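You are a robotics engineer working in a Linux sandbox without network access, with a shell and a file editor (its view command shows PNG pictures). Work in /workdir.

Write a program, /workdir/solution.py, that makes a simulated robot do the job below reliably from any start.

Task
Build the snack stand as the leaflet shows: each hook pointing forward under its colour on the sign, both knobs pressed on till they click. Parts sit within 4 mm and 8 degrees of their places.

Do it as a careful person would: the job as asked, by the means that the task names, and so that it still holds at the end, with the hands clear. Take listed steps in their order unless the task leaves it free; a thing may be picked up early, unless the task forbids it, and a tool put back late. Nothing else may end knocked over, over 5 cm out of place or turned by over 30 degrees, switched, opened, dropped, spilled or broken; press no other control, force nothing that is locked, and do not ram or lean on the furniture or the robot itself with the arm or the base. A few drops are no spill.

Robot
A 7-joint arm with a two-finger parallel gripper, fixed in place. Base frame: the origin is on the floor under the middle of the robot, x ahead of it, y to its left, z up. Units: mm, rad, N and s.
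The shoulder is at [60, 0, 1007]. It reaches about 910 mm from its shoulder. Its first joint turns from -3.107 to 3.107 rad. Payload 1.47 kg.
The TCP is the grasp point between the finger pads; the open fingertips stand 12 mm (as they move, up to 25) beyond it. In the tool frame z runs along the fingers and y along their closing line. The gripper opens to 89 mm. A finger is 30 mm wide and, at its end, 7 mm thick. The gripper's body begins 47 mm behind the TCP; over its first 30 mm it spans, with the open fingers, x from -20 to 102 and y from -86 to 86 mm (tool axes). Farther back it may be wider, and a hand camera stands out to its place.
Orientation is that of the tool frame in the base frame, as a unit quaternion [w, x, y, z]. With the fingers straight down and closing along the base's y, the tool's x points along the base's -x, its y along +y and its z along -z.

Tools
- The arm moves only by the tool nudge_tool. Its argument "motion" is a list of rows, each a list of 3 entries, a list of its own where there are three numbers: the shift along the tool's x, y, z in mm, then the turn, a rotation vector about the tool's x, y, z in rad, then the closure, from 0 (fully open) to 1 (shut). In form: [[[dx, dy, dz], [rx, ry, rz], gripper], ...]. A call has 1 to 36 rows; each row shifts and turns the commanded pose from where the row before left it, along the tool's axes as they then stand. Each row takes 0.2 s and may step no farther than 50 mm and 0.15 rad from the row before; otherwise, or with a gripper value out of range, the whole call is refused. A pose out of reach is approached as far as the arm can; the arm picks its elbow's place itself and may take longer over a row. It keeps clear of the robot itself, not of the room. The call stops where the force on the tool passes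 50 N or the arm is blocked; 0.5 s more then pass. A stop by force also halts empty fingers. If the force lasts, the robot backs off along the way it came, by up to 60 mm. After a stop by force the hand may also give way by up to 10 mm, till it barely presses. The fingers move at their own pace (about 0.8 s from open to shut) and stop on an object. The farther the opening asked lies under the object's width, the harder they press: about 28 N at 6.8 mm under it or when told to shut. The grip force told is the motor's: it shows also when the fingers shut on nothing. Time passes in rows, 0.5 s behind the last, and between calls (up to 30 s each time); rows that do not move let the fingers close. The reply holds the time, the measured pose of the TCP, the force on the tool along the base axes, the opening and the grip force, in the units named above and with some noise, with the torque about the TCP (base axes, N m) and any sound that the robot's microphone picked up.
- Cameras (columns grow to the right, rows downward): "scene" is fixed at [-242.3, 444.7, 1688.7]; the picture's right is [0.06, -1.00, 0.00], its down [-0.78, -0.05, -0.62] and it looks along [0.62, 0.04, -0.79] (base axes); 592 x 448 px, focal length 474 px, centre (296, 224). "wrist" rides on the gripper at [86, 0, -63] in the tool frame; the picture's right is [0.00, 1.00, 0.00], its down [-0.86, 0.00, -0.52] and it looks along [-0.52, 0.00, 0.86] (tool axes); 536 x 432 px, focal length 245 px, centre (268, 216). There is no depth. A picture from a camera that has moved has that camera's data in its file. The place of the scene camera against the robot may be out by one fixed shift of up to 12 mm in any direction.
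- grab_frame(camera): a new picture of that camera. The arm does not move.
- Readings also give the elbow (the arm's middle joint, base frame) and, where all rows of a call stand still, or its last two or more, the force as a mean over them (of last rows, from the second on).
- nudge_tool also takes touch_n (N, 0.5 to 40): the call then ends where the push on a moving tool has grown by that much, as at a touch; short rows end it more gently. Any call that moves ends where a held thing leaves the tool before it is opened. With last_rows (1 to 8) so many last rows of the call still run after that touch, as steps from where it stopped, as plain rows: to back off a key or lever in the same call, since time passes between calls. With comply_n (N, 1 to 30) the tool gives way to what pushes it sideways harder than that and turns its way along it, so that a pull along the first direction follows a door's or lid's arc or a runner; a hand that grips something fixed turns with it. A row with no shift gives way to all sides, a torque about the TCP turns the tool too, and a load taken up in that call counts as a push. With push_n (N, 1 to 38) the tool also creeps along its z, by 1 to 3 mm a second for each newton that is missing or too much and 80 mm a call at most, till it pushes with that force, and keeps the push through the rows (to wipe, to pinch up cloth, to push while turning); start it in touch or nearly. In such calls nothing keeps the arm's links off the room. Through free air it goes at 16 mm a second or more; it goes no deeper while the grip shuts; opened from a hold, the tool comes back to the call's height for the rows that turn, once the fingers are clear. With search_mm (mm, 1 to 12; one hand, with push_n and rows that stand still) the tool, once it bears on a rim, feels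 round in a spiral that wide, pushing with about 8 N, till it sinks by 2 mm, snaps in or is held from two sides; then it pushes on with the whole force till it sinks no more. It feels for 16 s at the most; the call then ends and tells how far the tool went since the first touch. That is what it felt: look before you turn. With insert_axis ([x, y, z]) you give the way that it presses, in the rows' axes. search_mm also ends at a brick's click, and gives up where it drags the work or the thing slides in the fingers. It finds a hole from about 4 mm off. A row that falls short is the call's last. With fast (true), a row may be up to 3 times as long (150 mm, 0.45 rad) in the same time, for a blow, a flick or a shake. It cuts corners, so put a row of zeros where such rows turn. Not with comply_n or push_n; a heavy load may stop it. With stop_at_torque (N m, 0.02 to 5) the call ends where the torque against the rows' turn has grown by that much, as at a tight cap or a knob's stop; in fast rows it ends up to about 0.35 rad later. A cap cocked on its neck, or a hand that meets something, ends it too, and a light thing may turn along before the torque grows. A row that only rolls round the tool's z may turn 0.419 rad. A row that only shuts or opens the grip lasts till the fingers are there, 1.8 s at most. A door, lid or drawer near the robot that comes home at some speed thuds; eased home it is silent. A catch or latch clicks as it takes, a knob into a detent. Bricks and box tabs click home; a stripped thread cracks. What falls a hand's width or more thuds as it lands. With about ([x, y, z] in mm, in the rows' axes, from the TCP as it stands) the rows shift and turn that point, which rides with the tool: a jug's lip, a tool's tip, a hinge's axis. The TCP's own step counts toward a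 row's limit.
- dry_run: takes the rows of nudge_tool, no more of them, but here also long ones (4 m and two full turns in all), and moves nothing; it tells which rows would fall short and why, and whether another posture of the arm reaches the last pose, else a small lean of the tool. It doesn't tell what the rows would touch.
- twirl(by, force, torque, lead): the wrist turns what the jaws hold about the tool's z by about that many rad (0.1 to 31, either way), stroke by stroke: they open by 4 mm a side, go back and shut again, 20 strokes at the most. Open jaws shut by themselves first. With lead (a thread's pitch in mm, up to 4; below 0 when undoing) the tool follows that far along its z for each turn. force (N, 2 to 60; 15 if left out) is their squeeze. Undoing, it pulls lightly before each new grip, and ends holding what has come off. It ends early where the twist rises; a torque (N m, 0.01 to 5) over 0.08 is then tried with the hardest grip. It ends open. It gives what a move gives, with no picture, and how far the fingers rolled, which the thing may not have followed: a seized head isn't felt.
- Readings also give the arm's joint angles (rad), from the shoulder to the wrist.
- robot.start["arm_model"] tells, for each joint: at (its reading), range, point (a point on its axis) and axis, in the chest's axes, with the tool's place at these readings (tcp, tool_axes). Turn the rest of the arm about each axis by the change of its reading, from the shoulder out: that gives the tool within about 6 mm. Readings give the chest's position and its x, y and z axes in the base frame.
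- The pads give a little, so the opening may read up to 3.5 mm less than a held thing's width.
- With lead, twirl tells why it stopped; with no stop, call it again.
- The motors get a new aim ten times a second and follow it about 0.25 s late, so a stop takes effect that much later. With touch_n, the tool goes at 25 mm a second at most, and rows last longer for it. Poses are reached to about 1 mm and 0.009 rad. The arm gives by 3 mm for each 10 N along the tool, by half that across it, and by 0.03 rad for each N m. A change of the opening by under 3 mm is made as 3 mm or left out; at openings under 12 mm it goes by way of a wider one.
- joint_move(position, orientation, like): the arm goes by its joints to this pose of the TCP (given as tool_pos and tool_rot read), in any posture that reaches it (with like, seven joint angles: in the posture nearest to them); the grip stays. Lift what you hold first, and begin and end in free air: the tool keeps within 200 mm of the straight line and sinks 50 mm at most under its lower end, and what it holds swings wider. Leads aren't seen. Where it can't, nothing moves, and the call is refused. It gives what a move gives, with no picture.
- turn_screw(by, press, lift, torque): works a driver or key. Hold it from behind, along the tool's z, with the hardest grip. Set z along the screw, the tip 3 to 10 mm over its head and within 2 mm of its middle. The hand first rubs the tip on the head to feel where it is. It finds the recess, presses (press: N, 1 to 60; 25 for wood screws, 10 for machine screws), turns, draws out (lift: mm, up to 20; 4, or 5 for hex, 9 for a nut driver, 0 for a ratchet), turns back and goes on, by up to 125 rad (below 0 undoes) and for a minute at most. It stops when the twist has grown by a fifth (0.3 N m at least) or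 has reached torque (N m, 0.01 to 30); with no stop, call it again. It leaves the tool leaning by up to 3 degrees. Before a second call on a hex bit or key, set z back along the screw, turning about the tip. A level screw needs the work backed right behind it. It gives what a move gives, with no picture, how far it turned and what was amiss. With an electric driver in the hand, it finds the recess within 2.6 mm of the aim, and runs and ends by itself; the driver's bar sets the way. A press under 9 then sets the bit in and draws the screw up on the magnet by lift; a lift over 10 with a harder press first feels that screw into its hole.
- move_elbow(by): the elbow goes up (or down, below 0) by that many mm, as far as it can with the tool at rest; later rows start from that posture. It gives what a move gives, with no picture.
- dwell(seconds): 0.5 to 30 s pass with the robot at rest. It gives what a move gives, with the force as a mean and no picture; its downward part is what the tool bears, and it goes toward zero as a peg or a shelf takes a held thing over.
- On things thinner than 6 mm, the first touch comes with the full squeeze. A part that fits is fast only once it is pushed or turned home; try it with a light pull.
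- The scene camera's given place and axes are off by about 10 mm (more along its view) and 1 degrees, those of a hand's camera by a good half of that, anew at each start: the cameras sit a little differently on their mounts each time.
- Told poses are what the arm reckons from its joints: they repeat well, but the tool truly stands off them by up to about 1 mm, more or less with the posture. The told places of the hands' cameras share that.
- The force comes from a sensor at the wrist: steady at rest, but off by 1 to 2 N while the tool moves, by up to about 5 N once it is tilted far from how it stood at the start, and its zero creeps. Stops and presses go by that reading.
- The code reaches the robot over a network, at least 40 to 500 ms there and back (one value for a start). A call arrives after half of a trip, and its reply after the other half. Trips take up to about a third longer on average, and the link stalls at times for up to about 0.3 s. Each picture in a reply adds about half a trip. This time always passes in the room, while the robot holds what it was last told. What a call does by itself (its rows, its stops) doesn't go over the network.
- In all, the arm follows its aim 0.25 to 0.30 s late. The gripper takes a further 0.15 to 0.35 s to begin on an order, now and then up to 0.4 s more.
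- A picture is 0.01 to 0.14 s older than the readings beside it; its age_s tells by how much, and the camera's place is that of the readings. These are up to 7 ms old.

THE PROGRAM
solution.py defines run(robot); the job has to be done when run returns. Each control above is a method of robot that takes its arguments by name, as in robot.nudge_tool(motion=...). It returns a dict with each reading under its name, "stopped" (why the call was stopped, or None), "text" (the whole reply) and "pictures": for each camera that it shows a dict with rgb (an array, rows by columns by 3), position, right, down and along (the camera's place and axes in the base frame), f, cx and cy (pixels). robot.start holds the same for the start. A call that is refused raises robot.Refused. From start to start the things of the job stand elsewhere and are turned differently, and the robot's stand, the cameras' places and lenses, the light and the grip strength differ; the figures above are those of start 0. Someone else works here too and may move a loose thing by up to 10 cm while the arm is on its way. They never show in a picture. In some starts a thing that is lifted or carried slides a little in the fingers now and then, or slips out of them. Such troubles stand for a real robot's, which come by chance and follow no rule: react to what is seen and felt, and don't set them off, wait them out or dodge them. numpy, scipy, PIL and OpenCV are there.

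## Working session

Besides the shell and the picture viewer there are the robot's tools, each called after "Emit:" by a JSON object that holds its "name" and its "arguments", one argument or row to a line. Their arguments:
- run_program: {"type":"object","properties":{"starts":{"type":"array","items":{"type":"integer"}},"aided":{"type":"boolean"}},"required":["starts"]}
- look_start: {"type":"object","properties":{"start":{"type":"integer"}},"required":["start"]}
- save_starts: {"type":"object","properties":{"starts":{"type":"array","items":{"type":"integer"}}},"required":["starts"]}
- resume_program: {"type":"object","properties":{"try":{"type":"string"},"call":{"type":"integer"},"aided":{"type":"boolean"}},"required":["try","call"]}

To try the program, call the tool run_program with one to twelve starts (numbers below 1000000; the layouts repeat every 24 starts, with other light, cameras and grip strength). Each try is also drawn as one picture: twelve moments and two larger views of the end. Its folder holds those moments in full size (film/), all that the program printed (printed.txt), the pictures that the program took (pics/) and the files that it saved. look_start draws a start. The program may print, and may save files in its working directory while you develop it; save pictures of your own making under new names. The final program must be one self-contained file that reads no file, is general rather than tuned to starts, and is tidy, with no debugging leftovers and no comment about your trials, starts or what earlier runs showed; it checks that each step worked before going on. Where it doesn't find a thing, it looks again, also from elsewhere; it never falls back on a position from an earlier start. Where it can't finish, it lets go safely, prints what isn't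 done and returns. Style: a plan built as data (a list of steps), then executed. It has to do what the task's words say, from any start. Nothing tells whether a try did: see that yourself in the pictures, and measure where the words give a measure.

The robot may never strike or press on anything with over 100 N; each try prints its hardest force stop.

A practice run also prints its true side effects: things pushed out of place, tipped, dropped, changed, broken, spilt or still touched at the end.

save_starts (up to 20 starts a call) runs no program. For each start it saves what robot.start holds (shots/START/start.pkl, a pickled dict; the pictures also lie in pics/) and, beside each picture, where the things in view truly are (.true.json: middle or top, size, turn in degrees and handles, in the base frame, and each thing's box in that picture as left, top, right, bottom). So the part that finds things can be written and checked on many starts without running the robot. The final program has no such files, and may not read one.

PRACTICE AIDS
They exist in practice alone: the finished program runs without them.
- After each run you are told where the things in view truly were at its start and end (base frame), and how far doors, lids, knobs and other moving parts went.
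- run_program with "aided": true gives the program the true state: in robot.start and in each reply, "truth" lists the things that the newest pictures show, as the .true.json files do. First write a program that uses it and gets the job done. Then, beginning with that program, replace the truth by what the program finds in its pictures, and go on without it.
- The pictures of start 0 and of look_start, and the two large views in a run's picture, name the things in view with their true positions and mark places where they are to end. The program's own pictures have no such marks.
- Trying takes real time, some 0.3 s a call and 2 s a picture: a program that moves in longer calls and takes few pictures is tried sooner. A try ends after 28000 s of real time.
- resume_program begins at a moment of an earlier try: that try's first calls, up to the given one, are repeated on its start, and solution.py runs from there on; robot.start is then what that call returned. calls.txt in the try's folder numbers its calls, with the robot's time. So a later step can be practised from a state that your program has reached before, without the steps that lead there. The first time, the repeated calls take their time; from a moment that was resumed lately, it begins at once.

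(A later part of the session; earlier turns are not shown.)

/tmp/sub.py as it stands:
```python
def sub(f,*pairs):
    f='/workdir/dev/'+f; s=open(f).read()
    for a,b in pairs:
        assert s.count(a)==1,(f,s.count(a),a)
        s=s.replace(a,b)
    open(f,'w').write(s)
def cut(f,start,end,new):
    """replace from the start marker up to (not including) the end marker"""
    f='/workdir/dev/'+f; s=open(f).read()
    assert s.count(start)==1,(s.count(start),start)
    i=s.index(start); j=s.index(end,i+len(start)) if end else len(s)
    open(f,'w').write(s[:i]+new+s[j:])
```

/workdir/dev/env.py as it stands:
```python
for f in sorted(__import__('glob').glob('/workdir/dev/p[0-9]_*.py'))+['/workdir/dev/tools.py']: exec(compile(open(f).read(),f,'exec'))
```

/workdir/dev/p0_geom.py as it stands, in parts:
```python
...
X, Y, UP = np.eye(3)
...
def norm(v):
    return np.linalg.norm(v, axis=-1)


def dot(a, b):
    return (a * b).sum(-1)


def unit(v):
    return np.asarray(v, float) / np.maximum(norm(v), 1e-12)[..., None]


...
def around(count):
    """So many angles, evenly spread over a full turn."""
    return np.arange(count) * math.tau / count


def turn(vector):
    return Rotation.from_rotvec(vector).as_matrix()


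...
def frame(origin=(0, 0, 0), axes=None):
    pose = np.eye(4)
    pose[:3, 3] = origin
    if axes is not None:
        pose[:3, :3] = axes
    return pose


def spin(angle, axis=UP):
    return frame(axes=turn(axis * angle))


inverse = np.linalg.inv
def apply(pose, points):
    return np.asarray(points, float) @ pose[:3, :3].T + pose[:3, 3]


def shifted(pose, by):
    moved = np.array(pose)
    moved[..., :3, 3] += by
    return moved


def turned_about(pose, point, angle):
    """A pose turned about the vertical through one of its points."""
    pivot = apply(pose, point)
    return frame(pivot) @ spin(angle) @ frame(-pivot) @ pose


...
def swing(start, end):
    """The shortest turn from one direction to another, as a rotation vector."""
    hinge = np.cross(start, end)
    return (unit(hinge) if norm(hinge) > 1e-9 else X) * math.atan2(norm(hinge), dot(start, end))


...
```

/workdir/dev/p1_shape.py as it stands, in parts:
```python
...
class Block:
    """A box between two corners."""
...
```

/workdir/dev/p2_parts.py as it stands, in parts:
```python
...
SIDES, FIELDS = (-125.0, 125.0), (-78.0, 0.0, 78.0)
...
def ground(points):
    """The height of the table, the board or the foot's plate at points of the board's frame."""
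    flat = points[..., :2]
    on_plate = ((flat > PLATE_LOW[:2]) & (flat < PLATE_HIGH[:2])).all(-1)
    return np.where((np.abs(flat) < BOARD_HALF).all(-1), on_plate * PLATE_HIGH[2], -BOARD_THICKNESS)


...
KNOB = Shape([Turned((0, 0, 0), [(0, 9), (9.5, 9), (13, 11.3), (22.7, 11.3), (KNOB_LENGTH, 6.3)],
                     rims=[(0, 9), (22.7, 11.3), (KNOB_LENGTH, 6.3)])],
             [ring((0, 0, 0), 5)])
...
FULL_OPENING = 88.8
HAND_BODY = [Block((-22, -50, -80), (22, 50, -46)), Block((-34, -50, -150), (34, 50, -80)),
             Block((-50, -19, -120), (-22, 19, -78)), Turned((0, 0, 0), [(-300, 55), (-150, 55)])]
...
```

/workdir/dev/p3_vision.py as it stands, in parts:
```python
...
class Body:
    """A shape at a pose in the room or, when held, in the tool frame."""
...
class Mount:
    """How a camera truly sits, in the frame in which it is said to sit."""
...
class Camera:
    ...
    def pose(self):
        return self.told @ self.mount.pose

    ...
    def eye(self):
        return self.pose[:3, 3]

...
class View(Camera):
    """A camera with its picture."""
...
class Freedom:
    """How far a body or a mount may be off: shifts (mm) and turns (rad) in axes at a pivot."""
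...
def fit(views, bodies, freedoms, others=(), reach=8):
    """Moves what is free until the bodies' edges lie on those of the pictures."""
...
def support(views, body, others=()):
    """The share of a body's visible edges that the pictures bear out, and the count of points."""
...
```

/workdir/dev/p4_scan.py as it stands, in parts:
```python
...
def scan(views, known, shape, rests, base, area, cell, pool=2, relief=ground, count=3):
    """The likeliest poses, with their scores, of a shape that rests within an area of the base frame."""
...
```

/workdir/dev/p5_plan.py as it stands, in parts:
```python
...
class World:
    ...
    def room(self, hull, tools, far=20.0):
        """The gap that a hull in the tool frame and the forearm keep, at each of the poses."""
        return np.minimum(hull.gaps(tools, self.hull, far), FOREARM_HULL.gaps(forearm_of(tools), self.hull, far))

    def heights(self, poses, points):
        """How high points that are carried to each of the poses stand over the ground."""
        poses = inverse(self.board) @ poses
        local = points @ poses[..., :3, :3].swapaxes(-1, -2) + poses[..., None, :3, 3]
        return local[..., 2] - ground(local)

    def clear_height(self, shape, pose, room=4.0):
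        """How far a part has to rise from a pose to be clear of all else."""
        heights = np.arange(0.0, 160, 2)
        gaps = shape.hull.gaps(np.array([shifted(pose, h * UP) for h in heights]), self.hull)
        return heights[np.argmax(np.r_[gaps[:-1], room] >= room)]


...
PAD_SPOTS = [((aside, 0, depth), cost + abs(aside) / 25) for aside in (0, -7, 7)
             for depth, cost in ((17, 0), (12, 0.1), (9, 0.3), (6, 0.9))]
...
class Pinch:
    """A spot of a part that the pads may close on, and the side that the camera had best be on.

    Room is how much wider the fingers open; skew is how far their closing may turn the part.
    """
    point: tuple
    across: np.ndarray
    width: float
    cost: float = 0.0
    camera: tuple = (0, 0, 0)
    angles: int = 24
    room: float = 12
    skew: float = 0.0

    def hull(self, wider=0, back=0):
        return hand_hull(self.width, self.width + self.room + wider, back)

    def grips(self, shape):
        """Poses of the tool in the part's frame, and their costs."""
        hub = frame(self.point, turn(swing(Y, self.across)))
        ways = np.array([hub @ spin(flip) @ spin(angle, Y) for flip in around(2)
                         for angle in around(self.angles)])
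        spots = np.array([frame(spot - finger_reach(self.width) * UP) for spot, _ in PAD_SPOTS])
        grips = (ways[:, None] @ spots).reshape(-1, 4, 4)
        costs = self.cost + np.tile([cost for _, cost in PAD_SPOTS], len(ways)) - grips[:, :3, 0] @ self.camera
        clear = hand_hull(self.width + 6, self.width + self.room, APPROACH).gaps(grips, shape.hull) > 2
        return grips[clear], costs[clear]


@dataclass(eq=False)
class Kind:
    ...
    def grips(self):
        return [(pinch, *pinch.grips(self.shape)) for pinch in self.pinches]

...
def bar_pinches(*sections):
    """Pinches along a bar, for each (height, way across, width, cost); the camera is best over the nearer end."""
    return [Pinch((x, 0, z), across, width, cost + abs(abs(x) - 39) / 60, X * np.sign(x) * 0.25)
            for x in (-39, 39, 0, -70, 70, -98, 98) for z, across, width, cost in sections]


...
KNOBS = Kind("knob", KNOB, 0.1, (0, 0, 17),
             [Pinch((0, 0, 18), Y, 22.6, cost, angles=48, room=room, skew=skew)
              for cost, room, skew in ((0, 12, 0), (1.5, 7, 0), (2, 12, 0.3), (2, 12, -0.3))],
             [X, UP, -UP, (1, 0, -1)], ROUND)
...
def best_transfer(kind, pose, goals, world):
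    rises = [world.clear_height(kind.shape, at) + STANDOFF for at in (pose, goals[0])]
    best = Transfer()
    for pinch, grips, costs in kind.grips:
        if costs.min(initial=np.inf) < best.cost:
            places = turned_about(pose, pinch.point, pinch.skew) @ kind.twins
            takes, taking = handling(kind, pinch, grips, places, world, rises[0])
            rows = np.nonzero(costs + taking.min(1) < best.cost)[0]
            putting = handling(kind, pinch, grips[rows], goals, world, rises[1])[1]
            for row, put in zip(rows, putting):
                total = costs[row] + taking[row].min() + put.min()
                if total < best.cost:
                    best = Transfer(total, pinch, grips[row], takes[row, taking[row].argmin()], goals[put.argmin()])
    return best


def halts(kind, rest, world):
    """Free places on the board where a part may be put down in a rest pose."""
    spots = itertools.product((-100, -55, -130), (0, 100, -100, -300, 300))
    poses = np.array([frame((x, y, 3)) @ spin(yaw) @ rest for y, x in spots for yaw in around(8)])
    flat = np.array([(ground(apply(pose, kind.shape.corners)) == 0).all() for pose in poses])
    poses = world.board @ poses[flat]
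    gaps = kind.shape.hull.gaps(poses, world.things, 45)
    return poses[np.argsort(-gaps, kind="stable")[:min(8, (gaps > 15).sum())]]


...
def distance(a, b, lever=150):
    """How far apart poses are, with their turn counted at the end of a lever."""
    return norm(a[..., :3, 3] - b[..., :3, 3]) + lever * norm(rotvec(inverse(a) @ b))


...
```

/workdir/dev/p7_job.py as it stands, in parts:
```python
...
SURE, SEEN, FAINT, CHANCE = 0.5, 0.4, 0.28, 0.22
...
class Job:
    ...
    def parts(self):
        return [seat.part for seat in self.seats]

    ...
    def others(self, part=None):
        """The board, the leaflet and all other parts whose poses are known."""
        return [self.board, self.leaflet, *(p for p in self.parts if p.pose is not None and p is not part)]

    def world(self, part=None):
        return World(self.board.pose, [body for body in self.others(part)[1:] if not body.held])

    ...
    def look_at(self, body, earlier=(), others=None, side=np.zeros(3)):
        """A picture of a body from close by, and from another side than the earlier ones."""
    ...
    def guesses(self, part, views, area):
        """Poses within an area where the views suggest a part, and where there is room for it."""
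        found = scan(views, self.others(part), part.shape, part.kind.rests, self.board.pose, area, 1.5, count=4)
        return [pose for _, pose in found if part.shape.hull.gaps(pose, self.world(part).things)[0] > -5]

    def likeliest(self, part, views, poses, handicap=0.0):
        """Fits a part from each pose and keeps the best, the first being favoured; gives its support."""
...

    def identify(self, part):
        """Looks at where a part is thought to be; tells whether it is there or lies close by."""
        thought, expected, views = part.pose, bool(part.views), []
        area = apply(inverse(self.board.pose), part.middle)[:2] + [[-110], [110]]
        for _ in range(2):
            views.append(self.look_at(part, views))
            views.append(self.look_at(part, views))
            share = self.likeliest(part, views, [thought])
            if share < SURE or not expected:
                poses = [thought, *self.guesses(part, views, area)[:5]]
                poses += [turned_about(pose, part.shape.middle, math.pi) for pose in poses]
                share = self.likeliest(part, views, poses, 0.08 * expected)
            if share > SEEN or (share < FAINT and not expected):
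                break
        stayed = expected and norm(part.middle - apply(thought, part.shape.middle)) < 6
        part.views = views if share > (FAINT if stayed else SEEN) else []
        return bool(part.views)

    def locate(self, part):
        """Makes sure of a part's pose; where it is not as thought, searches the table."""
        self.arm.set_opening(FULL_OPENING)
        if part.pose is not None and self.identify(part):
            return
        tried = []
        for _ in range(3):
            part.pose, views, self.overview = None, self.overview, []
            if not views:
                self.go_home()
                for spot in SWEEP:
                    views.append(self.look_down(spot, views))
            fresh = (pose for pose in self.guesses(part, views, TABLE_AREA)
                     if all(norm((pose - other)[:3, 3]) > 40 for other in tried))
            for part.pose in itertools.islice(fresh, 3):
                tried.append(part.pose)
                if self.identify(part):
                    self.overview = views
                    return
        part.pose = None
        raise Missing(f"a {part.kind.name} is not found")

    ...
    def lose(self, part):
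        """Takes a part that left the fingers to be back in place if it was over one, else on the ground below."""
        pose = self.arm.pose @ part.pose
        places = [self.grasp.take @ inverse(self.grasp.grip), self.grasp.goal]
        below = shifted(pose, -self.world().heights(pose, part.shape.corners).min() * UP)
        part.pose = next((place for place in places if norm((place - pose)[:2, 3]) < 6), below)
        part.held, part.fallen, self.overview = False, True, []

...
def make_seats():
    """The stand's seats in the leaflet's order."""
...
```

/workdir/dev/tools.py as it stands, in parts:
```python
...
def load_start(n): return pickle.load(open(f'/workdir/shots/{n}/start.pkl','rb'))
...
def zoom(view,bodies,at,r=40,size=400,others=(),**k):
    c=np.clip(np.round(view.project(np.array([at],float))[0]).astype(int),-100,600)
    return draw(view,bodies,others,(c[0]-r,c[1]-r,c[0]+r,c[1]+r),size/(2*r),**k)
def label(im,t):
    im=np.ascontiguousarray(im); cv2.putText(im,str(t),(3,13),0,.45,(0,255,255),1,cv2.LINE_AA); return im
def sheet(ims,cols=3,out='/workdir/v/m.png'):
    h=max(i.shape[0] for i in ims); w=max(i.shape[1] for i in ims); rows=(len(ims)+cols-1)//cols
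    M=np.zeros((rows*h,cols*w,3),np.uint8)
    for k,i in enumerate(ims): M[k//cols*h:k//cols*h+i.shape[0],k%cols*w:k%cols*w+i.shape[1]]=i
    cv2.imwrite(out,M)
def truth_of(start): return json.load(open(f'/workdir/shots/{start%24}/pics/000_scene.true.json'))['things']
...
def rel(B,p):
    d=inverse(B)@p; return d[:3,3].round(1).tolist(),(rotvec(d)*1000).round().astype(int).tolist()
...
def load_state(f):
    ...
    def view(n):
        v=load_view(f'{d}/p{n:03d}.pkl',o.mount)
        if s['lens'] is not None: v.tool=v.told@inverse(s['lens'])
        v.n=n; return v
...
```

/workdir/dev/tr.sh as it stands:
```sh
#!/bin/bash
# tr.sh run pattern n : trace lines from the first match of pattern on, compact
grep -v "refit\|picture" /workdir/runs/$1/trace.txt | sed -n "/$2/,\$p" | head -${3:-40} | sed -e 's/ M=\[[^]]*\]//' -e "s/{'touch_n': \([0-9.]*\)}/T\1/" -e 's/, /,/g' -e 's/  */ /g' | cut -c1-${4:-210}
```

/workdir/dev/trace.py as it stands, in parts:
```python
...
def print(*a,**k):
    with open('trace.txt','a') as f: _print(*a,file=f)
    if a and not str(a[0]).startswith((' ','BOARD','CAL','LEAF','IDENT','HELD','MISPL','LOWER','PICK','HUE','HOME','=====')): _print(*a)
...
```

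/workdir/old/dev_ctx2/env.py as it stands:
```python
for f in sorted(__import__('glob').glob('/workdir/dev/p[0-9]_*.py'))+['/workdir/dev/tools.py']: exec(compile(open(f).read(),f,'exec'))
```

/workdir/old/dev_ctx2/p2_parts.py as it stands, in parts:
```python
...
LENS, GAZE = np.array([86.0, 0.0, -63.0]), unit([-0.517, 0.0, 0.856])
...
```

```bash
cd /workdir/dev; cat > /tmp/a.py <<'E'
exec(open('env.py').read())
ims=[]
for n in range(24):
    s=load_start(n); v=View(s['pictures']['scene'],Mount(),frame(),88)
    for t in truth_of(n):
        if t['name']=='end knob':
            ims.append(label(zoom(v,[],t['centre'],r=22,size=150,gamma=1),n))
sheet(ims,8)
E
python3 /tmp/a.py
```

```text
(no output)
```

View /workdir/v/m.png

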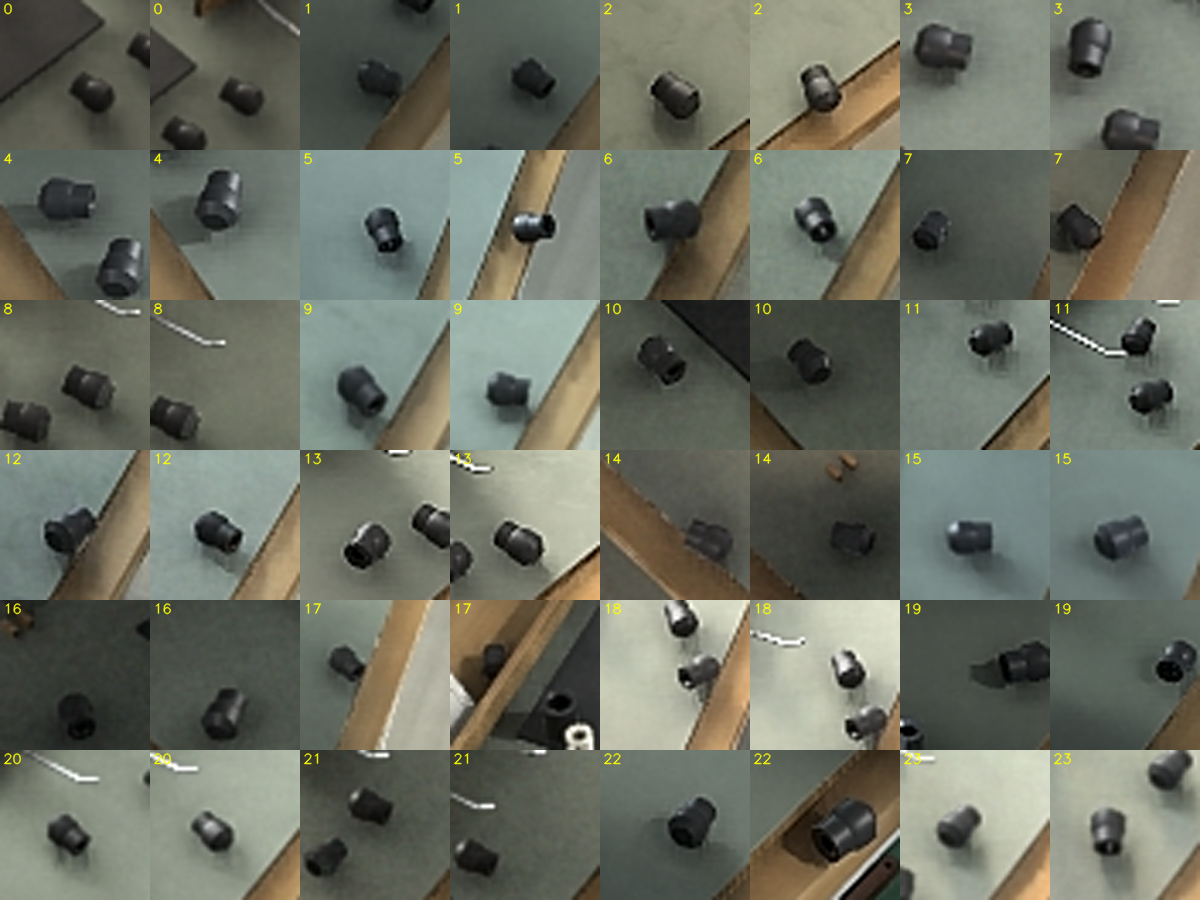

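```bash
cd /workdir/dev; cat > /tmp/a.py <<'E'
exec(open('env.py').read())
S=load_state('../runs/018_start17/s050_ident.pkl'); B=S.board.pose
V=[S.view(n) for n in (39,44,46,50)]
k=S.parts[-1]; O=S.others(k)
def refit(part,views,slack=2.5):
    size = np.ptp(part.shape.corners, axis=0)
    turns = np.minimum(0.12, 2 * slack / np.sqrt(dot(size, size) - size ** 2))
    fit(views, [part], [Freedom(part, [slack] * 3, turns, part.shape.middle)], O)
    return support(views, part, O)
ax=np.array([-.87,-.5,0]); k.pose=B@frame(np.array([-86,178,2.3])-14*ax,turn(swing(UP,ax)))
print(support(V,k,O)); t=time.time(); print(refit(k,V),rel(B,k.pose),apply(inverse(B),k.middle),[support([v],k,O) for v in V],time.time()-t)
ims=[zoom(v,[k],k.middle,r=32,size=420,others=O) for v in V]
area=np.array([-86,178])+[[-110],[110]]
for vs in (V[:2],V):
  for sc,p in scan(vs,O,KNOB,KNOBS.rests,B,area,1.5,count=4)[:8]: print(round(float(sc),2),apply(inverse(B)@p,KNOB.middle),(inverse(B)@p)[:3,2])
  print()
sheet(ims,2)
E
python3 /tmp/a.py
```

```text
(np.float64(0.27327168824539205), 250)
(np.float64(0.4510405191932885), 248) ([-72.8, 186.0, 1.5], [796, -1352, 32]) [-84.69 178.69   1.5 ] [(np.float64(0.4456312245685202), 80), (np.float64(0.43336725909101176), 68), (np.float64(0.32069424886072895), 41), (np.float64(0.46635706103656854), 59)] 0.19944167137145996
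0.64 [-88.   179.     2.24] [ 0.26 -0.97  0.  ]
0.62 [-85.   179.     5.33] [-0.5  -0.5  -0.71]
0.57 [-88. 179.   5.] [0. 0. 1.]
0.53 [-88. 176.   5.] [-0. -0. -1.]
0.53 [-76.   155.    11.24] [ 0.5  -0.87  0.  ]
0.52 [-100.    155.     11.24] [-0.5  -0.87  0.  ]
0.5 [ 23.   152.    11.24] [ 0. -1.  0.]
0.42 [-70.   176.     5.33] [ 0.35 -0.61 -0.71]

0.6 [-85.   179.     2.24] [ 0.26 -0.97  0.  ]
0.56 [-82.   182.     5.33] [ 0.5   0.5  -0.71]
0.51 [-88. 176.   5.] [-0. -0. -1.]
0.48 [-88. 176.   5.] [0. 0. 1.]
0.47 [-100.    155.     11.24] [-0.5  -0.87  0.  ]
0.47 [-70.   161.     2.24] [ 0.5  -0.87  0.  ]
0.43 [ 23.   152.    11.24] [ 0. -1.  0.]
0.38 [-85.   164.     5.33] [ 0.   -0.71 -0.71]
```

View /workdir/v/m.png

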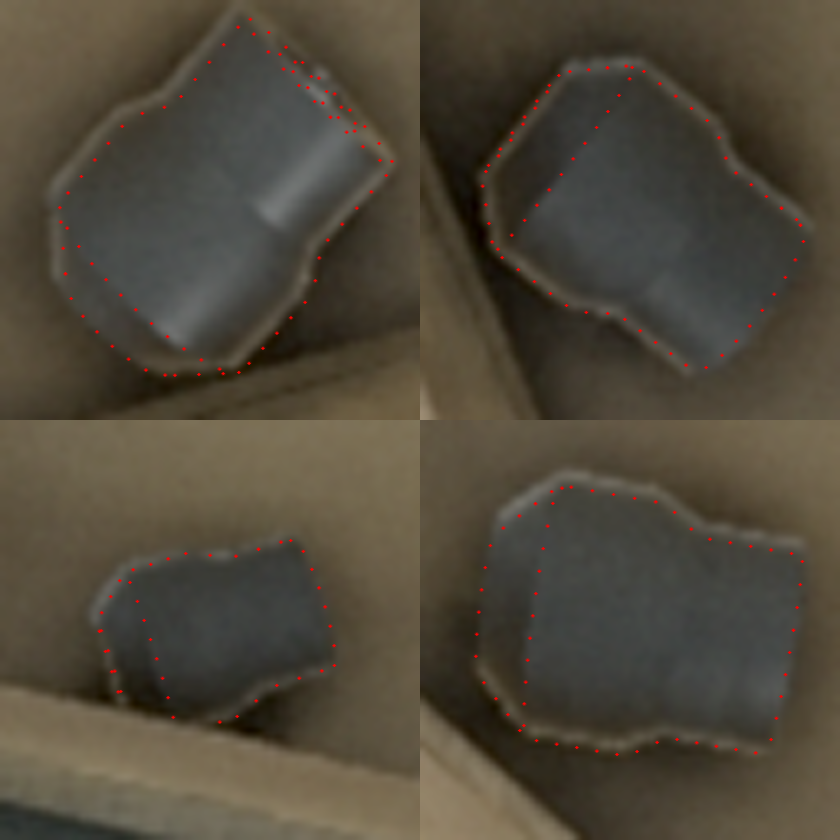

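```bash
cd /workdir/dev; ./tr.sh 018_start17 "fit the left knob" 26 260; grep -h "PICK\|left the\|slid" ../runs/018_start*/trace.txt | cut -c1-220; cat ../runs/018_start17/printed.txt | head
```

```text
===== fit the left knob call 348 cpu 70
 #349 nudge10 t=686.3 p=[238.8,321.3,847.3] F=[-0.6,-0.8,0.2] o=88.9/0.0 q=[0.8,-0.1,0.3,2.6,0.1,0.7,1.1] ez=1304
 #351 nudge2 t=688.0 p=[217.0,299.4,847.0] F=[-0.4,-0.7,0.6] o=88.9/0.1 q=[0.8,-0.2,0.3,2.7,0.1,0.7,1.0] ez=1303
 #352 nudge21 t=692.9 p=[294.1,330.2,828.6] F=[-0.5,-0.6,0.4] o=88.9/0.0 q=[0.8,0.0,0.1,2.5,-0.0,0.7,-1.0] ez=1299
 #354 nudge15 t=698.0 p=[240.0,274.1,825.0] F=[-0.2,-0.5,0.5] o=88.9/0.1 q=[0.8,-0.2,0.1,2.7,0.1,0.6,0.5] ez=1304
 #355 nudge3 t=699.3 p=[287.8,320.9,824.6] F=[-0.4,-0.4,0.6] o=88.9/0.0 q=[0.8,-0.0,0.1,2.5,0.0,0.6,0.5] ez=1300
 #357 nudge3 t=701.2 p=[241.3,274.4,824.7] F=[-0.2,-0.4,0.3] o=88.9/0.1 q=[0.8,-0.2,0.2,2.7,0.1,0.6,0.5] ez=1304
 #358 nudge20 t=705.9 p=[319.5,295.9,844.4] F=[-0.3,-0.2,0.6] o=88.9/0.0 q=[0.9,-0.0,-0.0,2.5,0.0,0.7,-1.6] ez=1302
 #359 nudge1 t=706.9 p=[326.6,303.5,844.4] F=[-0.2,-0.3,0.3] o=88.9/0.1 q=[0.9,-0.0,-0.0,2.4,0.0,0.7,-1.6] ez=1301
IDENT knob True [9.0,-112.6,12.3] [-649,-1516,-599] [0.36,0.37,0.34,0.37] | est-true [1.3,0.2,-0.7] true [-2.0,-103.0,12.0] yaw 179.0 tilt 90
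PICK knob cost 3.1 (0,0,18) spot [-7.0,-0.0,18.0] tilt 0.05 -> 1.57 goal [-125.0,100.0,257.5] [0,0,1833]
 #361 nudge1 t=710.7 p=[326.4,303.3,844.3] F=[-0.3,-0.2,0.3] o=50.8/0.0 q=[0.9,-0.0,-0.0,2.4,0.0,0.7,-1.6] ez=1301
 #362 nudge10 t=713.4 p=[284.7,340.6,822.7] F=[-0.2,-0.4,0.5] o=50.8/0.0 q=[1.0,0.1,0.0,2.4,-0.0,0.7,-0.5] ez=1296
 #364 nudge1 t=714.8 p=[284.6,340.4,822.9] F=[-0.2,-0.7,0.4] o=50.8/0.0 q=[1.0,0.1,0.0,2.4,-0.0,0.7,-0.5] ez=1296
 #365 nudge12 T4 t=717.9 p=[284.9,338.4,777.4] F=[-0.3,-0.4,0.6] o=50.8/0.0 q=[1.0,0.2,-0.0,2.4,-0.0,0.6,-0.6] ez=1286
 #366 nudge1 t=719.8 p=[284.7,338.2,777.2] F=[-0.3,-0.5,0.5] o=22.3/28.1 q=[1.0,0.2,-0.0,2.4,-0.0,0.6,-0.6] ez=1286
 #367 nudge3 T12 t=721.1 p=[284.2,337.9,789.2] F=[-0.2,-0.3,0.3] o=22.3/27.3 q=[1.0,0.1,-0.0,2.4,-0.0,0.6,-0.6] ez=1289
 #368 nudge17 t=723.5 p=[249.3,369.7,901.5] F=[-0.9,0.5,1.0] o=0.0/22.3 q=[0.9,-0.3,0.2,2.9,-0.1,-0.1,-0.2] ez=1301 stopped in row 8: the held thing left the tool; the commanded pose is now the measured one
fit the left knob: stopped in row 8: the held thing left the tool; the commanded pose is now the measured one
HOME twist 0.3
 #369 nudge8 t=725.9 p=[315.6,357.4,1108.3] F=[-0.7,0.5,0.9] o=0.0/22.3 q=[0.8,-0.5,0.2,2.2,0.0,0.9,0.2] ez=1291 heard: thud,thud
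 #370 nudge1 t=727.9 p=[315.5,357.5,1108.5] F=[-0.8,0.4,0.8] o=88.9/0.0 q=[0.8,-0.5,0.2,2.2,0.0,0.9,0.2] ez=1291
 #371 nudge10 t=731.0 p=[207.8,357.4,847.6] F=[0.2,-0.3,0.6] o=88.9/0.1 q=[0.7,-0.1,0.5,2.5,0.1,0.7,1.0] ez=1303
 #373 joint0 t=732.8 p=[207.5,358.2,848.0] F=[-0.2,-0.3,0.6] o=88.9/0.0 q=[1.1,-0.1,0.1,2.5,0.0,0.7,1.1] ez=1303
 #374 nudge15 t=736.5 p=[261.9,321.1,847.5] F=[-0.3,-0.4,0.4] o=88.9/0.0 q=[1.1,-0.1,-0.1,2.5,-0.0,0.7,-0.6] ez=1304
IDENT knob False [-20.1,-199.8,3.6] [-2001,-385,-2025] [] | est-true [78.8,-373.1,1.4] true [-86.0,178.0,2.0] yaw 27.0 tilt 90
PICK post cost 0.1 (0, 0, 228) spot [0.0, 0.0, 8.0] tilt 0.24 -> 0.26 goal [-125.0, 100.0, 5.5] [0, 0, -1309]
PICK post cost 0.2 (0, 0, 228) spot [0.0, 0.0, 8.0] tilt 0.51 -> 0.52 goal [125.0, 100.0, 5.5] [0, 0, 1440]
PICK rail cost 2.3 (0, 0, 6) spot [0.0, 0.0, 13.0] tilt 0.03 -> 0.00 goal [0.0, 100.0, 187.5] [0, 3142, 0]
PICK rail cost 2.2 (0, 0, 6) spot [0.0, 0.0, 13.0] tilt 0.05 -> 0.00 goal [0.0, 100.0, 187.5] [0, 3142, 0]
PICK hook cost 1.4 (0, 0, -4) spot [0.0, 0.0, 12.0] tilt 0.28 -> 0.26 goal [-78.0, 100.0, 199.5] [0, 0, 0]
PICK hook cost 1.2 (0, 0, -4) spot [0.0, 0.0, 12.0] tilt 0.04 -> 0.00 goal [0.0, 100.0, 199.5] [0, 0, 0]
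PICK hook cost 1.2 (0, 0, -4) spot [0.0, 0.0, 12.0] tilt 0.03 -> 0.00 goal [78.0, 100.0, 199.5] [0, 0, 0]
PICK sign cost 1.4 (-39, 0, 50) spot [0.0, 0.0, 8.0] tilt 0.52 -> 0.52 goal [0.0, 100.0, 187.5] [0, 0, 0]
PICK knob cost 3.4 (0, 0, 18) spot [-7.0, 0.0, 15.0] tilt 0.01 -> 1.57 goal [-125.0, 100.0, 257.5] [0, 0, 1833]
PICK knob cost 3.7 (0, 0, 18) spot [-7.0, -0.0, 18.0] tilt 0.10 -> 1.44 goal [125.0, 100.0, 257.5] [0, 0, 1440]
PICK knob cost 4.1 (0, 0, 18) spot [0.0, 0.0, 15.0] tilt 0.00 -> 0.00 goal [9.9, -109.9, 14.2] [-614, -1482, -614]
PICK post cost 0.1 (0, 0, 228) spot [0.0, 0.0, 8.0] tilt 0.26 -> 0.26 goal [-125.0, 100.0, 5.5] [0, 0, -1309]
PICK post cost 0.1 (0, 0, 228) spot [0.0, 0.0, 8.0] tilt 0.26 -> 0.26 goal [125.0, 100.0, 5.5] [0, 0, 1440]
PICK rail cost 1.1 (0, 0, 6) spot [0.0, 0.0, 16.0] tilt 0.01 -> 0.00 goal [-0.0, 100.0, 187.5] [0, 3142, 0]
PICK hook cost 0.8 (0, 0, -4) spot [0.0, 0.0, 12.0] tilt 0.04 -> 0.00 goal [-78.0, 100.0, 199.5] [0, 0, 0]
PICK hook cost 0.8 (0, 0, -4) spot [0.0, 0.0, 12.0] tilt 0.05 -> 0.00 goal [-0.0, 100.0, 199.5] [0, 0, 0]
PICK hook cost 0.9 (0, 0, -4) spot [0.0, 0.0, 12.0] tilt 0.03 -> 0.00 goal [78.0, 100.0, 199.5] [0, 0, 0]
PICK sign cost 0.2 (-39, 0, 50) spot [-0.0, 0.0, 8.0] tilt 0.26 -> 0.26 goal [-0.0, 100.0, 187.5] [0, 0, 0]
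PICK knob cost 3.1 (0, 0, 18) spot [-7.0, -0.0, 18.0] tilt 0.05 -> 1.57 goal [-125.0, 100.0, 257.5] [0, 0, 1833]
  #368 nudge17  t=723.5 p=[249.3, 369.7, 901.5] F=[-0.9, 0.5, 1.0] M=[-0.13, -0.06, -0.11] o=0.0/22.3 q=[0.9, -0.3, 0.2, 2.9, -0.1, -0.1, -0.2] ez=1301 stopped in row 8: the held thing left the tool; the commanded pose i
fit the left knob: stopped in row 8: the held thing left the tool; the commanded pose is now the measured one
PICK knob cost 6.3 (0, 0, 18) spot [0.0, 0.0, 18.0] tilt 0.15 -> 0.13 goal [9.9, -109.9, 14.2] [-614, -1482, -614]
PICK post cost 0.0 (0, 0, 228) spot [0.0, 0.0, 8.0] tilt 0.00 -> 0.00 goal [-125.0, 100.0, 5.5] [0, 0, -1309]
PICK post cost 0.0 (0, 0, 228) spot [0.0, 0.0, 8.0] tilt 0.00 -> 0.00 goal [125.0, 100.0, 5.5] [0, 0, -1309]
PICK rail cost 1.1 (0, 0, 6) spot [0.0, 0.0, 16.0] tilt 0.01 -> 0.00 goal [0.0, 100.0, 187.5] [0, 3142, 0]
PICK hook cost 1.0 (0, 0, -4) spot [0.0, 0.0, 12.0] tilt 0.04 -> 0.00 goal [-78.0, 100.0, 199.5] [0, 0, 0]
PICK hook cost 0.9 (0, 0, -4) spot [0.0, 0.0, 12.0] tilt 0.05 -> 0.00 goal [0.0, 100.0, 199.5] [0, 0, 0]
  #260 nudge9  t=534.6 p=[453.7, -32.8, 920.3] F=[0.0, -0.3, -0.1] M=[0.06, -0.04, 0.0] o=0.0/23.2 q=[-0.3, -0.2, 0.2, 2.4, 0.1, 0.9, 1.4] ez=1304 heard: thud stopped in row 5: the held thing left the tool; the commanded
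fit the middle hook: stopped in row 5: the held thing left the tool; the commanded pose is now the measured one
PICK hook cost 1.0 (0, 0, -4) spot [7.0, 0.0, 12.0] tilt 0.01 -> 0.00 goal [0.0, 100.0, 199.5] [0, 0, 0]
PICK hook cost 0.9 (0, 0, -4) spot [0.0, 0.0, 12.0] tilt 0.05 -> 0.00 goal [78.0, 100.0, 199.5] [0, 0, 0]
PICK sign cost -0.1 (-39, 0, 50) spot [0.0, 0.0, 8.0] tilt 0.01 -> 0.00 goal [0.0, 100.0, 187.5] [0, 0, 0]
PICK knob cost 3.3 (0, 0, 18) spot [7.0, 0.0, 15.0] tilt 0.02 -> 1.57 goal [-125.0, 100.0, 257.5] [0, 0, 262]
PICK knob cost 3.9 (0, 0, 18) spot [-7.0, 0.0, 18.0] tilt 0.03 -> 1.57 goal [125.0, 100.0, 257.5] [0, 0, 131]
PICK post cost 0.1 (0, 0, 228) spot [0.0, 0.0, 8.0] tilt 0.26 -> 0.26 goal [-125.0, 100.0, 5.5] [0, 0, -1309]
PICK post cost 0.1 (0, 0, 228) spot [0.0, 0.0, 8.0] tilt 0.27 -> 0.26 goal [125.0, 100.0, 5.5] [0, 0, 1440]
PICK sign cost 1.0 (-39, 0, 50) spot [0.0, 0.0, 8.0] tilt 0.01 -> 0.00 goal [-100.0, -130.0, 3.0] [0, 0, 0]
PICK rail cost 1.3 (0, 0, 16) spot [0.0, 0.0, 16.0] tilt 0.04 -> 0.00 goal [0.0, 100.0, 165.5] [0, 0, 0]
PICK hook cost 0.9 (0, 0, -4) spot [0.0, 0.0, 12.0] tilt 0.05 -> 0.00 goal [-78.0, 100.0, 199.5] [0, 0, 0]
PICK hook cost 0.8 (0, 0, -4) spot [0.0, 0.0, 12.0] tilt 0.04 -> 0.00 goal [0.0, 100.0, 199.5] [0, 0, 0]
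PICK hook cost 0.8 (0, 0, -4) spot [0.0, 0.0, 12.0] tilt 0.04 -> 0.00 goal [78.0, 100.0, 199.5] [0, 0, 0]
PICK sign cost 0.1 (-39, 0, 50) spot [0.0, 0.0, 8.0] tilt 0.01 -> 0.00 goal [0.0, 100.0, 187.5] [0, 0, 0]
PICK knob cost 3.2 (0, 0, 18) spot [-7.0, 0.0, 18.0] tilt 0.03 -> 1.57 goal [-125.0, 100.0, 257.5] [0, 0, -1309]
PICK knob cost 3.5 (0, 0, 18) spot [-7.0, 0.0, 18.0] tilt 0.07 -> 1.57 goal [125.0, 100.0, 257.5] [0, 0, -1702]
fit the left knob: stopped in row 8: the held thing left the tool; the commanded pose is now the measured one
fit the left knob: no grip on the knob
fit the left knob: no grip on the knob
fit the left knob: no grip on the knob
fit the left knob: no grip on the knob
fit the left knob: no grip on the knob
fit the left knob: no grip on the knob
not done: fit the left knob, press the left knob on, fit the right knob, press the right knob on, check the stand
```

```bash
cd /workdir/dev; cat > /tmp/e.py <<'E'
exec(open('/tmp/sub.py').read())
sub('p2_parts.py',
("HAND_BODY = [Block((-22, -50, -80), (22, 50, -46)), Block((-34, -50, -150), (34, 50, -80)),",
 "LENS = np.array([86.0, 0.0, -63.0])\nHAND_BODY = [Block((-24, -52, -80), (24, 52, -45)), Block((-34, -50, -150), (34, 50, -80)),"))
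sub('p5_plan.py',
('''    """A spot of a part that the pads may close on, and the side that the camera had best be on.

    Room is''','''    """A spot of a part that the pads may close on; the camera had best see one of the landmarks then.

    Room is'''),
("    camera: tuple = (0, 0, 0)\n","    landmarks: tuple = ()\n"),
('''        costs = self.cost + np.tile([cost for _, cost in PAD_SPOTS], len(ways)) - grips[:, :3, 0] @ self.camera
''','''        costs = self.cost + np.tile([cost for _, cost in PAD_SPOTS], len(ways))
        if self.landmarks:
            sights = np.array([apply(inverse(grip), self.landmarks) for grip in grips]) - LENS
            angles = np.arctan2(-sights[..., 0], sights[..., 2])
            costs += 2 * ~((angles > -0.08) & (angles < 0.68)).any(1)
'''),
('''    """Pinches along a bar, for each (height, way across, width, cost); the camera is best over the nearer end."""
    return [Pinch((x, 0, z), across, width, cost + abs(abs(x) - 39) / 60, X * np.sign(x) * 0.25)
            for x in (-39, 39, 0, -70, 70, -98, 98) for z, across, width, cost in sections]''',
'''    """Pinches along a bar with a sleeve at each end, for each (height, way across, width, cost)."""
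    return [Pinch((x, 0, z), across, width, cost + abs(abs(x) - 45) / 60, tuple((end, 0, z) for end in SIDES))
            for x in (-45, 45, 0, -70, 70, -98, 98) for z, across, width, cost in sections]'''),
('''    def clear_height(self''','''    def grounded(self, shape, pose):
        """The pose straight above or below a given one in which a shape touches the ground."""
        return shifted(pose, -self.heights(pose, shape.corners).min() * UP)

    def clear_height(self'''),
('''

ROUND = ''','''
    def laid_down(self, pose, world):
        """The pose next to a given one in which it lies on the ground."""
        ups = np.vstack([unit(self.ups) @ twin[:3, :3].T for twin in pose @ self.twins])
        return world.grounded(self.shape, turned_about(pose, self.shape.middle, swing(ups[ups[:, 2].argmax()], UP)))

    def ways_to_lie(self, pose, world):
        """Many poses on the ground that have its middle over the same spot as a given one."""
        spot = frame(apply(pose, self.shape.middle))
        return [world.grounded(self.shape, spot @ spin(yaw) @ rest) for rest in self.rests for yaw in around(12)]


ROUND = '''),
("turned_about(pose, pinch.point, pinch.skew)","turned_about(pose, pinch.point, pinch.skew * UP)"),
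("itertools.product((-100, -55, -130),","itertools.product((-80, -105, -55, -130),"),
)
sub('p0_geom.py',
('''def turned_about(pose, point, angle):
    """A pose turned about the vertical through one of its points."""
    pivot = apply(pose, point)
    return frame(pivot) @ spin(angle) @ frame(-pivot) @ pose''',
'''def turned_about(pose, point, vector):
    """A pose turned about one of its points, by a rotation vector of the room."""
    pivot = apply(pose, point)
    return frame(pivot, turn(vector)) @ frame(-pivot) @ pose'''))
cut('p7_job.py','    def identify(self, part):','    def locate(self, part):','''    def bed_down(self, part, views):
        """Takes a part to lie on the ground, where the views bear that out as well as its free pose."""
        bedded = Body(part.shape, part.kind.laid_down(part.pose, self.world(part)))
        if distance(part.pose, bedded.pose, part.shape.radius) < 6:
            freedom = Freedom(bedded, (1, 1, 0), (0, 0, 1 / part.shape.radius), part.shape.middle, np.eye(3))
            fit(views, [bedded], [freedom], self.others(part), 4)
            if support(views, bedded, self.others(part))[0] > support(views, part, self.others(part))[0] - 0.04:
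                part.pose = bedded.pose

    def identify(self, part):
        """Looks at where a part is thought to be; tells whether it is there or lies close by."""
        thought, expected, views = part.pose, bool(part.views), []
        area = apply(inverse(self.board.pose), part.middle)[:2] + [[-110], [110]]
        for attempt in range(3):
            aim, latest = part.middle, part.pose
            views.append(self.look_at(part, views))
            views.append(self.look_at(part, views))
            share = self.likeliest(part, views, [thought])
            if share < SURE or not expected:
                poses = [thought, latest, *self.guesses(part, views, area)[:5]]
                poses += [turned_about(pose, part.shape.middle, math.pi * UP) for pose in poses]
                share = self.likeliest(part, views, poses, 0.08 * expected)
                if part.kind is KNOBS:
                    poses = [part.pose, *KNOBS.ways_to_lie(part.pose, self.world(part))]
                    share = self.likeliest(part, views, poses, 0.08 * expected)
            centred = norm(part.middle - aim) < 25
            if (centred and (share > SEEN or attempt)) or (share < FAINT and not expected):
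                break
        stayed = expected and norm(part.middle - apply(thought, part.shape.middle)) < 6
        part.views = views if centred and share > (FAINT if stayed else SEEN) else []
        self.bed_down(part, views)
        return bool(part.views)

''')
sub('p7_job.py',
('''        below = shifted(pose, -self.world().heights(pose, part.shape.corners).min() * UP)
''','''        below = self.world().grounded(part.shape, pose)
'''))
E
python3 /tmp/e.py && ./build.sh && cat > /tmp/a.py <<'E'
exec(open('env.py').read())
class J(Job):
    def __init__(s,S):
        s.seats=make_seats(); s.board=S.board; s.leaflet=S.leaflet
        for p,q in zip(s.parts,S.parts): p.pose=q.pose
S=load_state('../runs/018_start17/s050_ident.pkl'); B=S.board.pose
j=J(S); V=iter([S.view(n) for n in (39,44,46,50)]); j.look_at=lambda *a:next(V)
k=j.parts[-1]; t=time.time(); print(j.identify(k),rel(B,k.pose),apply(inverse(B),k.middle),support(k.views,k,j.others(k)),time.time()-t)
E
OMP_NUM_THREADS=1 python3 /tmp/a.py; (OMP_NUM_THREADS=1 python3 t_plan.py 0 1 2 3 4 5 6 7 8 9 10 11 > /tmp/p1.txt &  OMP_NUM_THREADS=1 python3 t_plan.py 12 13 14 15 16 17 18 19 20 21 22 23 > /tmp/p2.txt; wait); grep -h "START\|rail\|sign\|NONE\|early\|detour" /tmp/p1.txt /tmp/p2.txt | cut -c1-170
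```

```text
True ([-72.8, 186.1, 2.2], [425, -1529, 425]) [-84.76 178.85   2.24] (np.float64(0.4634854526686449), 148) 2.9229886531829834
START 0 9 [392. 435. 749.]
   early knob c=4.1 (12, 0) | [86, -52, 26] tilt 0.00 roll 0.1 s=0.0 | [-4, -80, 29] tilt 0.00 roll 1.6 s=0.0 route 2
   rail c=3.5 (45, 0, 6) | [-304, -24, 34] tilt 0.26 roll -1.4 s=0.3 | [-40, 100, 200] tilt 0.26 roll 1.6 s=0.1 route 3
   sign c=1.7 (-45, 0, 50) | [-336, 60, 57] tilt 0.52 roll 1.6 s=0.2 | [-41, 100, 244] tilt 0.52 roll 1.6 s=0.2 route 3
START 1 9 [428. 400. 749.]
   early knob c=4.1 (12, 0) | [-2, -147, 26] tilt 0.00 roll 0.1 s=0.0 | [4, -80, 29] tilt 0.00 roll 1.6 s=0.0 route 2
   rail c=3.2 (45, 0, 16) | [-304, -81, 33] tilt 0.52 roll -1.5 s=0.6 | [-43, 100, 199] tilt 0.52 roll 1.6 s=0.2 route 2
   sign c=1.7 (-45, 0, 35) | [-338, 60, 43] tilt 0.26 roll 1.6 s=0.1 | [-43, 100, 230] tilt 0.26 roll 1.6 s=0.1 route 3
START 2 9 [435. -70. 749.]
   early knob c=5.5 (12, 0) | [186, -162, 26] tilt 0.00 roll -0.6 s=0.1 | [-4, -80, 29] tilt 0.00 roll -1.6 s=0.3 route 2
   rail c=2.4 (-45, 0, 6) | [-378, -126, 34] tilt 0.26 roll 1.6 s=0.3 | [40, 100, 200] tilt 0.26 roll -1.6 s=0.1 route 2
START 3 9 [392. 364. 749.]
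   NONE rail ([-334.0, 97.2, 0.0], [0, 0, 35])
START 4 9 [428. 400. 749.]
   rail c=3.0 (45, 0, 16) | [-354, -23, 33] tilt 0.52 roll 1.8 s=0.3 | [-43, 100, 199] tilt 0.52 roll 1.6 s=0.2 route 2
   sign c=1.7 (-45, 0, 35) | [-338, 60, 43] tilt 0.26 roll 1.6 s=0.1 | [-43, 100, 230] tilt 0.26 roll 1.6 s=0.1 route 3
START 5 9 [428. 329. 749.]
   early knob c=7.0 (7, 0) | [171, -190, 20] tilt 0.12 roll 1.0 s=0.0 | [99, -79, 33] tilt 0.65 roll 0.8 s=0.2 route 2
   rail c=2.2 (-45, 0, 6) | [-335, -70, 34] tilt 0.26 roll 1.6 s=0.1 | [40, 100, 200] tilt 0.26 roll -1.6 s=0.1 route 2
START 6 9 [392. 364. 749.]
   early knob c=4.2 (12, 0) | [-103, -158, 26] tilt 0.00 roll -0.8 s=0.0 | [4, -80, 29] tilt 0.00 roll 1.6 s=0.0 route 2
   rail c=2.2 (-45, 0, 6) | [-335, -70, 34] tilt 0.26 roll 1.6 s=0.1 | [-40, 100, 200] tilt 0.26 roll 1.6 s=0.1 route 2
START 7 9 [392. 364. 749.]
   early knob c=4.1 (12, 0) | [-134, -145, 26] tilt 0.00 roll -0.4 s=0.0 | [-103, -77, 29] tilt 0.00 roll 0.8 s=0.0 route 2
   rail c=2.4 (45, 0, 6) | [-338, -34, 34] tilt 0.26 roll -1.2 s=0.2 | [-40, 100, 200] tilt 0.26 roll 1.6 s=0.1 route 3
START 8 9 [322. 435. 749.]
   rail c=2.2 (45, 0, 6) | [-320, -56, 34] tilt 0.26 roll 1.1 s=0.0 | [-40, 100, 200] tilt 0.26 roll 1.6 s=0.0 route 2
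START 9 9 [392. 435. 749.]
   early knob c=4.1 (12, 0) | [-142, -142, 26] tilt 0.00 roll -0.5 s=0.0 | [4, -80, 29] tilt 0.00 roll 1.6 s=0.0 route 2
   early knob c=4.1 (12, 0) | [79, -143, 26] tilt 0.00 roll 0.3 s=0.0 | [96, -80, 29] tilt 0.00 roll -1.6 s=0.0 route 2
   rail c=2.8 (45, 0, 6) | [-405, -27, 33] tilt 0.52 roll 1.8 s=0.3 | [-43, 100, 199] tilt 0.52 roll 1.6 s=0.2 route 2
   sign c=1.7 (-45, 0, 50) | [-336, 60, 57] tilt 0.52 roll 1.6 s=0.2 | [-41, 100, 244] tilt 0.52 roll 1.6 s=0.2 route 3
START 10 9 [428. 400. 749.]
   rail c=3.1 (45, 0, 16) | [-382, -122, 33] tilt 0.52 roll 1.9 s=0.5 | [-43, 100, 199] tilt 0.52 roll 1.6 s=0.2 route 2
   sign c=1.7 (-45, 0, 35) | [-338, 60, 43] tilt 0.26 roll 1.6 s=0.1 | [-43, 100, 230] tilt 0.26 roll 1.6 s=0.1 route 3
START 11 9 [428. 400. 749.]
   rail c=3.1 (-45, 0, 16) | [-391, -126, 34] tilt 0.26 roll 1.4 s=0.1 | [-40, 100, 200] tilt 0.26 roll 1.6 s=0.1 route 2
   sign c=1.7 (-45, 0, 35) | [-338, 60, 43] tilt 0.26 roll 1.6 s=0.1 | [-43, 100, 230] tilt 0.26 roll 1.6 s=0.1 route 3
START 12 9 [485. -20. 749.]
   early knob c=5.2 (12, 0) | [-113, -153, 26] tilt 0.00 roll 1.3 s=0.5 | [-104, -80, 29] tilt 0.00 roll -1.6 s=0.1 route 2
   rail c=2.3 (-45, 0, 6) | [-362, -115, 34] tilt 0.26 roll 1.3 s=0.2 | [40, 100, 200] tilt 0.26 roll -1.6 s=0.1 route 3
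START 13 9 [428. 400. 749.]
   rail c=3.1 (45, 0, 16) | [-371, -10, 33] tilt 0.52 roll 1.7 s=0.3 | [-43, 100, 199] tilt 0.52 roll 1.6 s=0.2 route 2
   sign c=1.7 (-45, 0, 35) | [-338, 60, 43] tilt 0.26 roll 1.6 s=0.1 | [-43, 100, 230] tilt 0.26 roll 1.6 s=0.1 route 3
START 14 9 [463. 364. 749.]
   early knob c=4.1 (12, 0) | [131, -157, 26] tilt 0.00 roll -1.3 s=0.0 | [-4, -80, 29] tilt 0.00 roll -1.6 s=0.0 route 2
   rail c=3.8 (-45, 0, 6) | [-336, -8, 34] tilt 0.26 roll -1.7 s=0.5 | [40, 100, 200] tilt 0.26 roll -1.6 s=0.1 route 2
   sign c=1.9 (45, 0, 35) | [-252, 60, 43] tilt 0.26 roll -1.6 s=0.2 | [43, 100, 230] tilt 0.26 roll -1.6 s=0.1 route 3
START 15 9 [392. 364. 749.]
   rail c=2.4 (45, 0, 6) | [-274, -46, 34] tilt 0.26 roll -1.2 s=0.3 | [-40, 100, 200] tilt 0.26 roll 1.6 s=0.1 route 3
START 16 9 [357. 400. 749.]
   rail c=2.2 (-45, 0, 6) | [-382, -28, 34] tilt 0.26 roll 1.4 s=0.0 | [-40, 100, 200] tilt 0.26 roll 1.6 s=0.0 route 2
START 17 9 [357. 400. 749.]
   early knob c=4.2 (12, 0) | [143, -147, 26] tilt 0.00 roll -0.6 s=0.0 | [4, -80, 29] tilt 0.00 roll 1.6 s=0.0 route 2
   early knob c=6.8 (12, 0.3) | [-83, 181, 20] tilt 0.13 roll -0.0 s=0.0 | [101, -79, 32] tilt 0.13 roll -0.8 s=0.1 route 2
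   rail c=2.2 (-45, 0, 16) | [-401, -144, 34] tilt 0.26 roll 1.7 s=0.1 | [-40, 100, 200] tilt 0.26 roll 1.6 s=0.0 route 2
START 18 9 [286. 400. 749.]
   early knob c=4.5 (12, 0) | [156, -146, 26] tilt 0.00 roll 1.0 s=0.4 | [-4, -80, 29] tilt 0.00 roll 1.6 s=0.0 route 2
   rail c=2.2 (-45, 0, 6) | [-331, -129, 34] tilt 0.26 roll 1.6 s=0.1 | [-40, 100, 200] tilt 0.26 roll 1.6 s=0.0 route 2
START 19 9 [435.  80. 749.]
   early knob c=6.2 (12, 0) | [165, -142, 29] tilt 0.13 roll -1.6 s=0.5 | [4, -80, 32] tilt 0.00 roll 1.6 s=0.3 route 2
   rail c=2.2 (45, 0, 6) | [-368, -110, 34] tilt 0.26 roll 1.6 s=0.1 | [-40, 100, 200] tilt 0.26 roll 1.6 s=0.1 route 3
START 20 9 [428. 400. 749.]
   rail c=3.1 (45, 0, 16) | [-387, -128, 33] tilt 0.52 roll 2.1 s=0.4 | [-43, 100, 199] tilt 0.52 roll 1.6 s=0.2 route 3
   sign c=1.7 (-45, 0, 35) | [-338, 60, 43] tilt 0.26 roll 1.6 s=0.1 | [-43, 100, 230] tilt 0.26 roll 1.6 s=0.1 route 3
START 21 9 [428. 400. 749.]
   rail c=3.1 (-45, 0, 16) | [-330, -48, 34] tilt 0.26 roll 0.6 s=0.0 | [-40, 100, 200] tilt 0.26 roll 1.6 s=0.1 route 2
   sign c=1.7 (-45, 0, 35) | [-338, 60, 43] tilt 0.26 roll 1.6 s=0.1 | [-43, 100, 230] tilt 0.26 roll 1.6 s=0.1 route 3
START 22 9 [392. 364. 749.]
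   early knob c=4.1 (12, 0) | [-224, -191, 18] tilt 0.00 roll -0.1 s=0.0 | [96, -80, 29] tilt 0.00 roll -1.6 s=0.0 route 3
   NONE rail ([-360.8, 97.2, 0.0], [0, 0, 3107])
START 23 9 [435. 130. 749.]
   rail c=2.3 (-45, 0, 6) | [-299, -79, 34] tilt 0.26 roll 1.2 s=0.1 | [-40, 100, 200] tilt 0.26 roll 1.6 s=0.1 route 2
```

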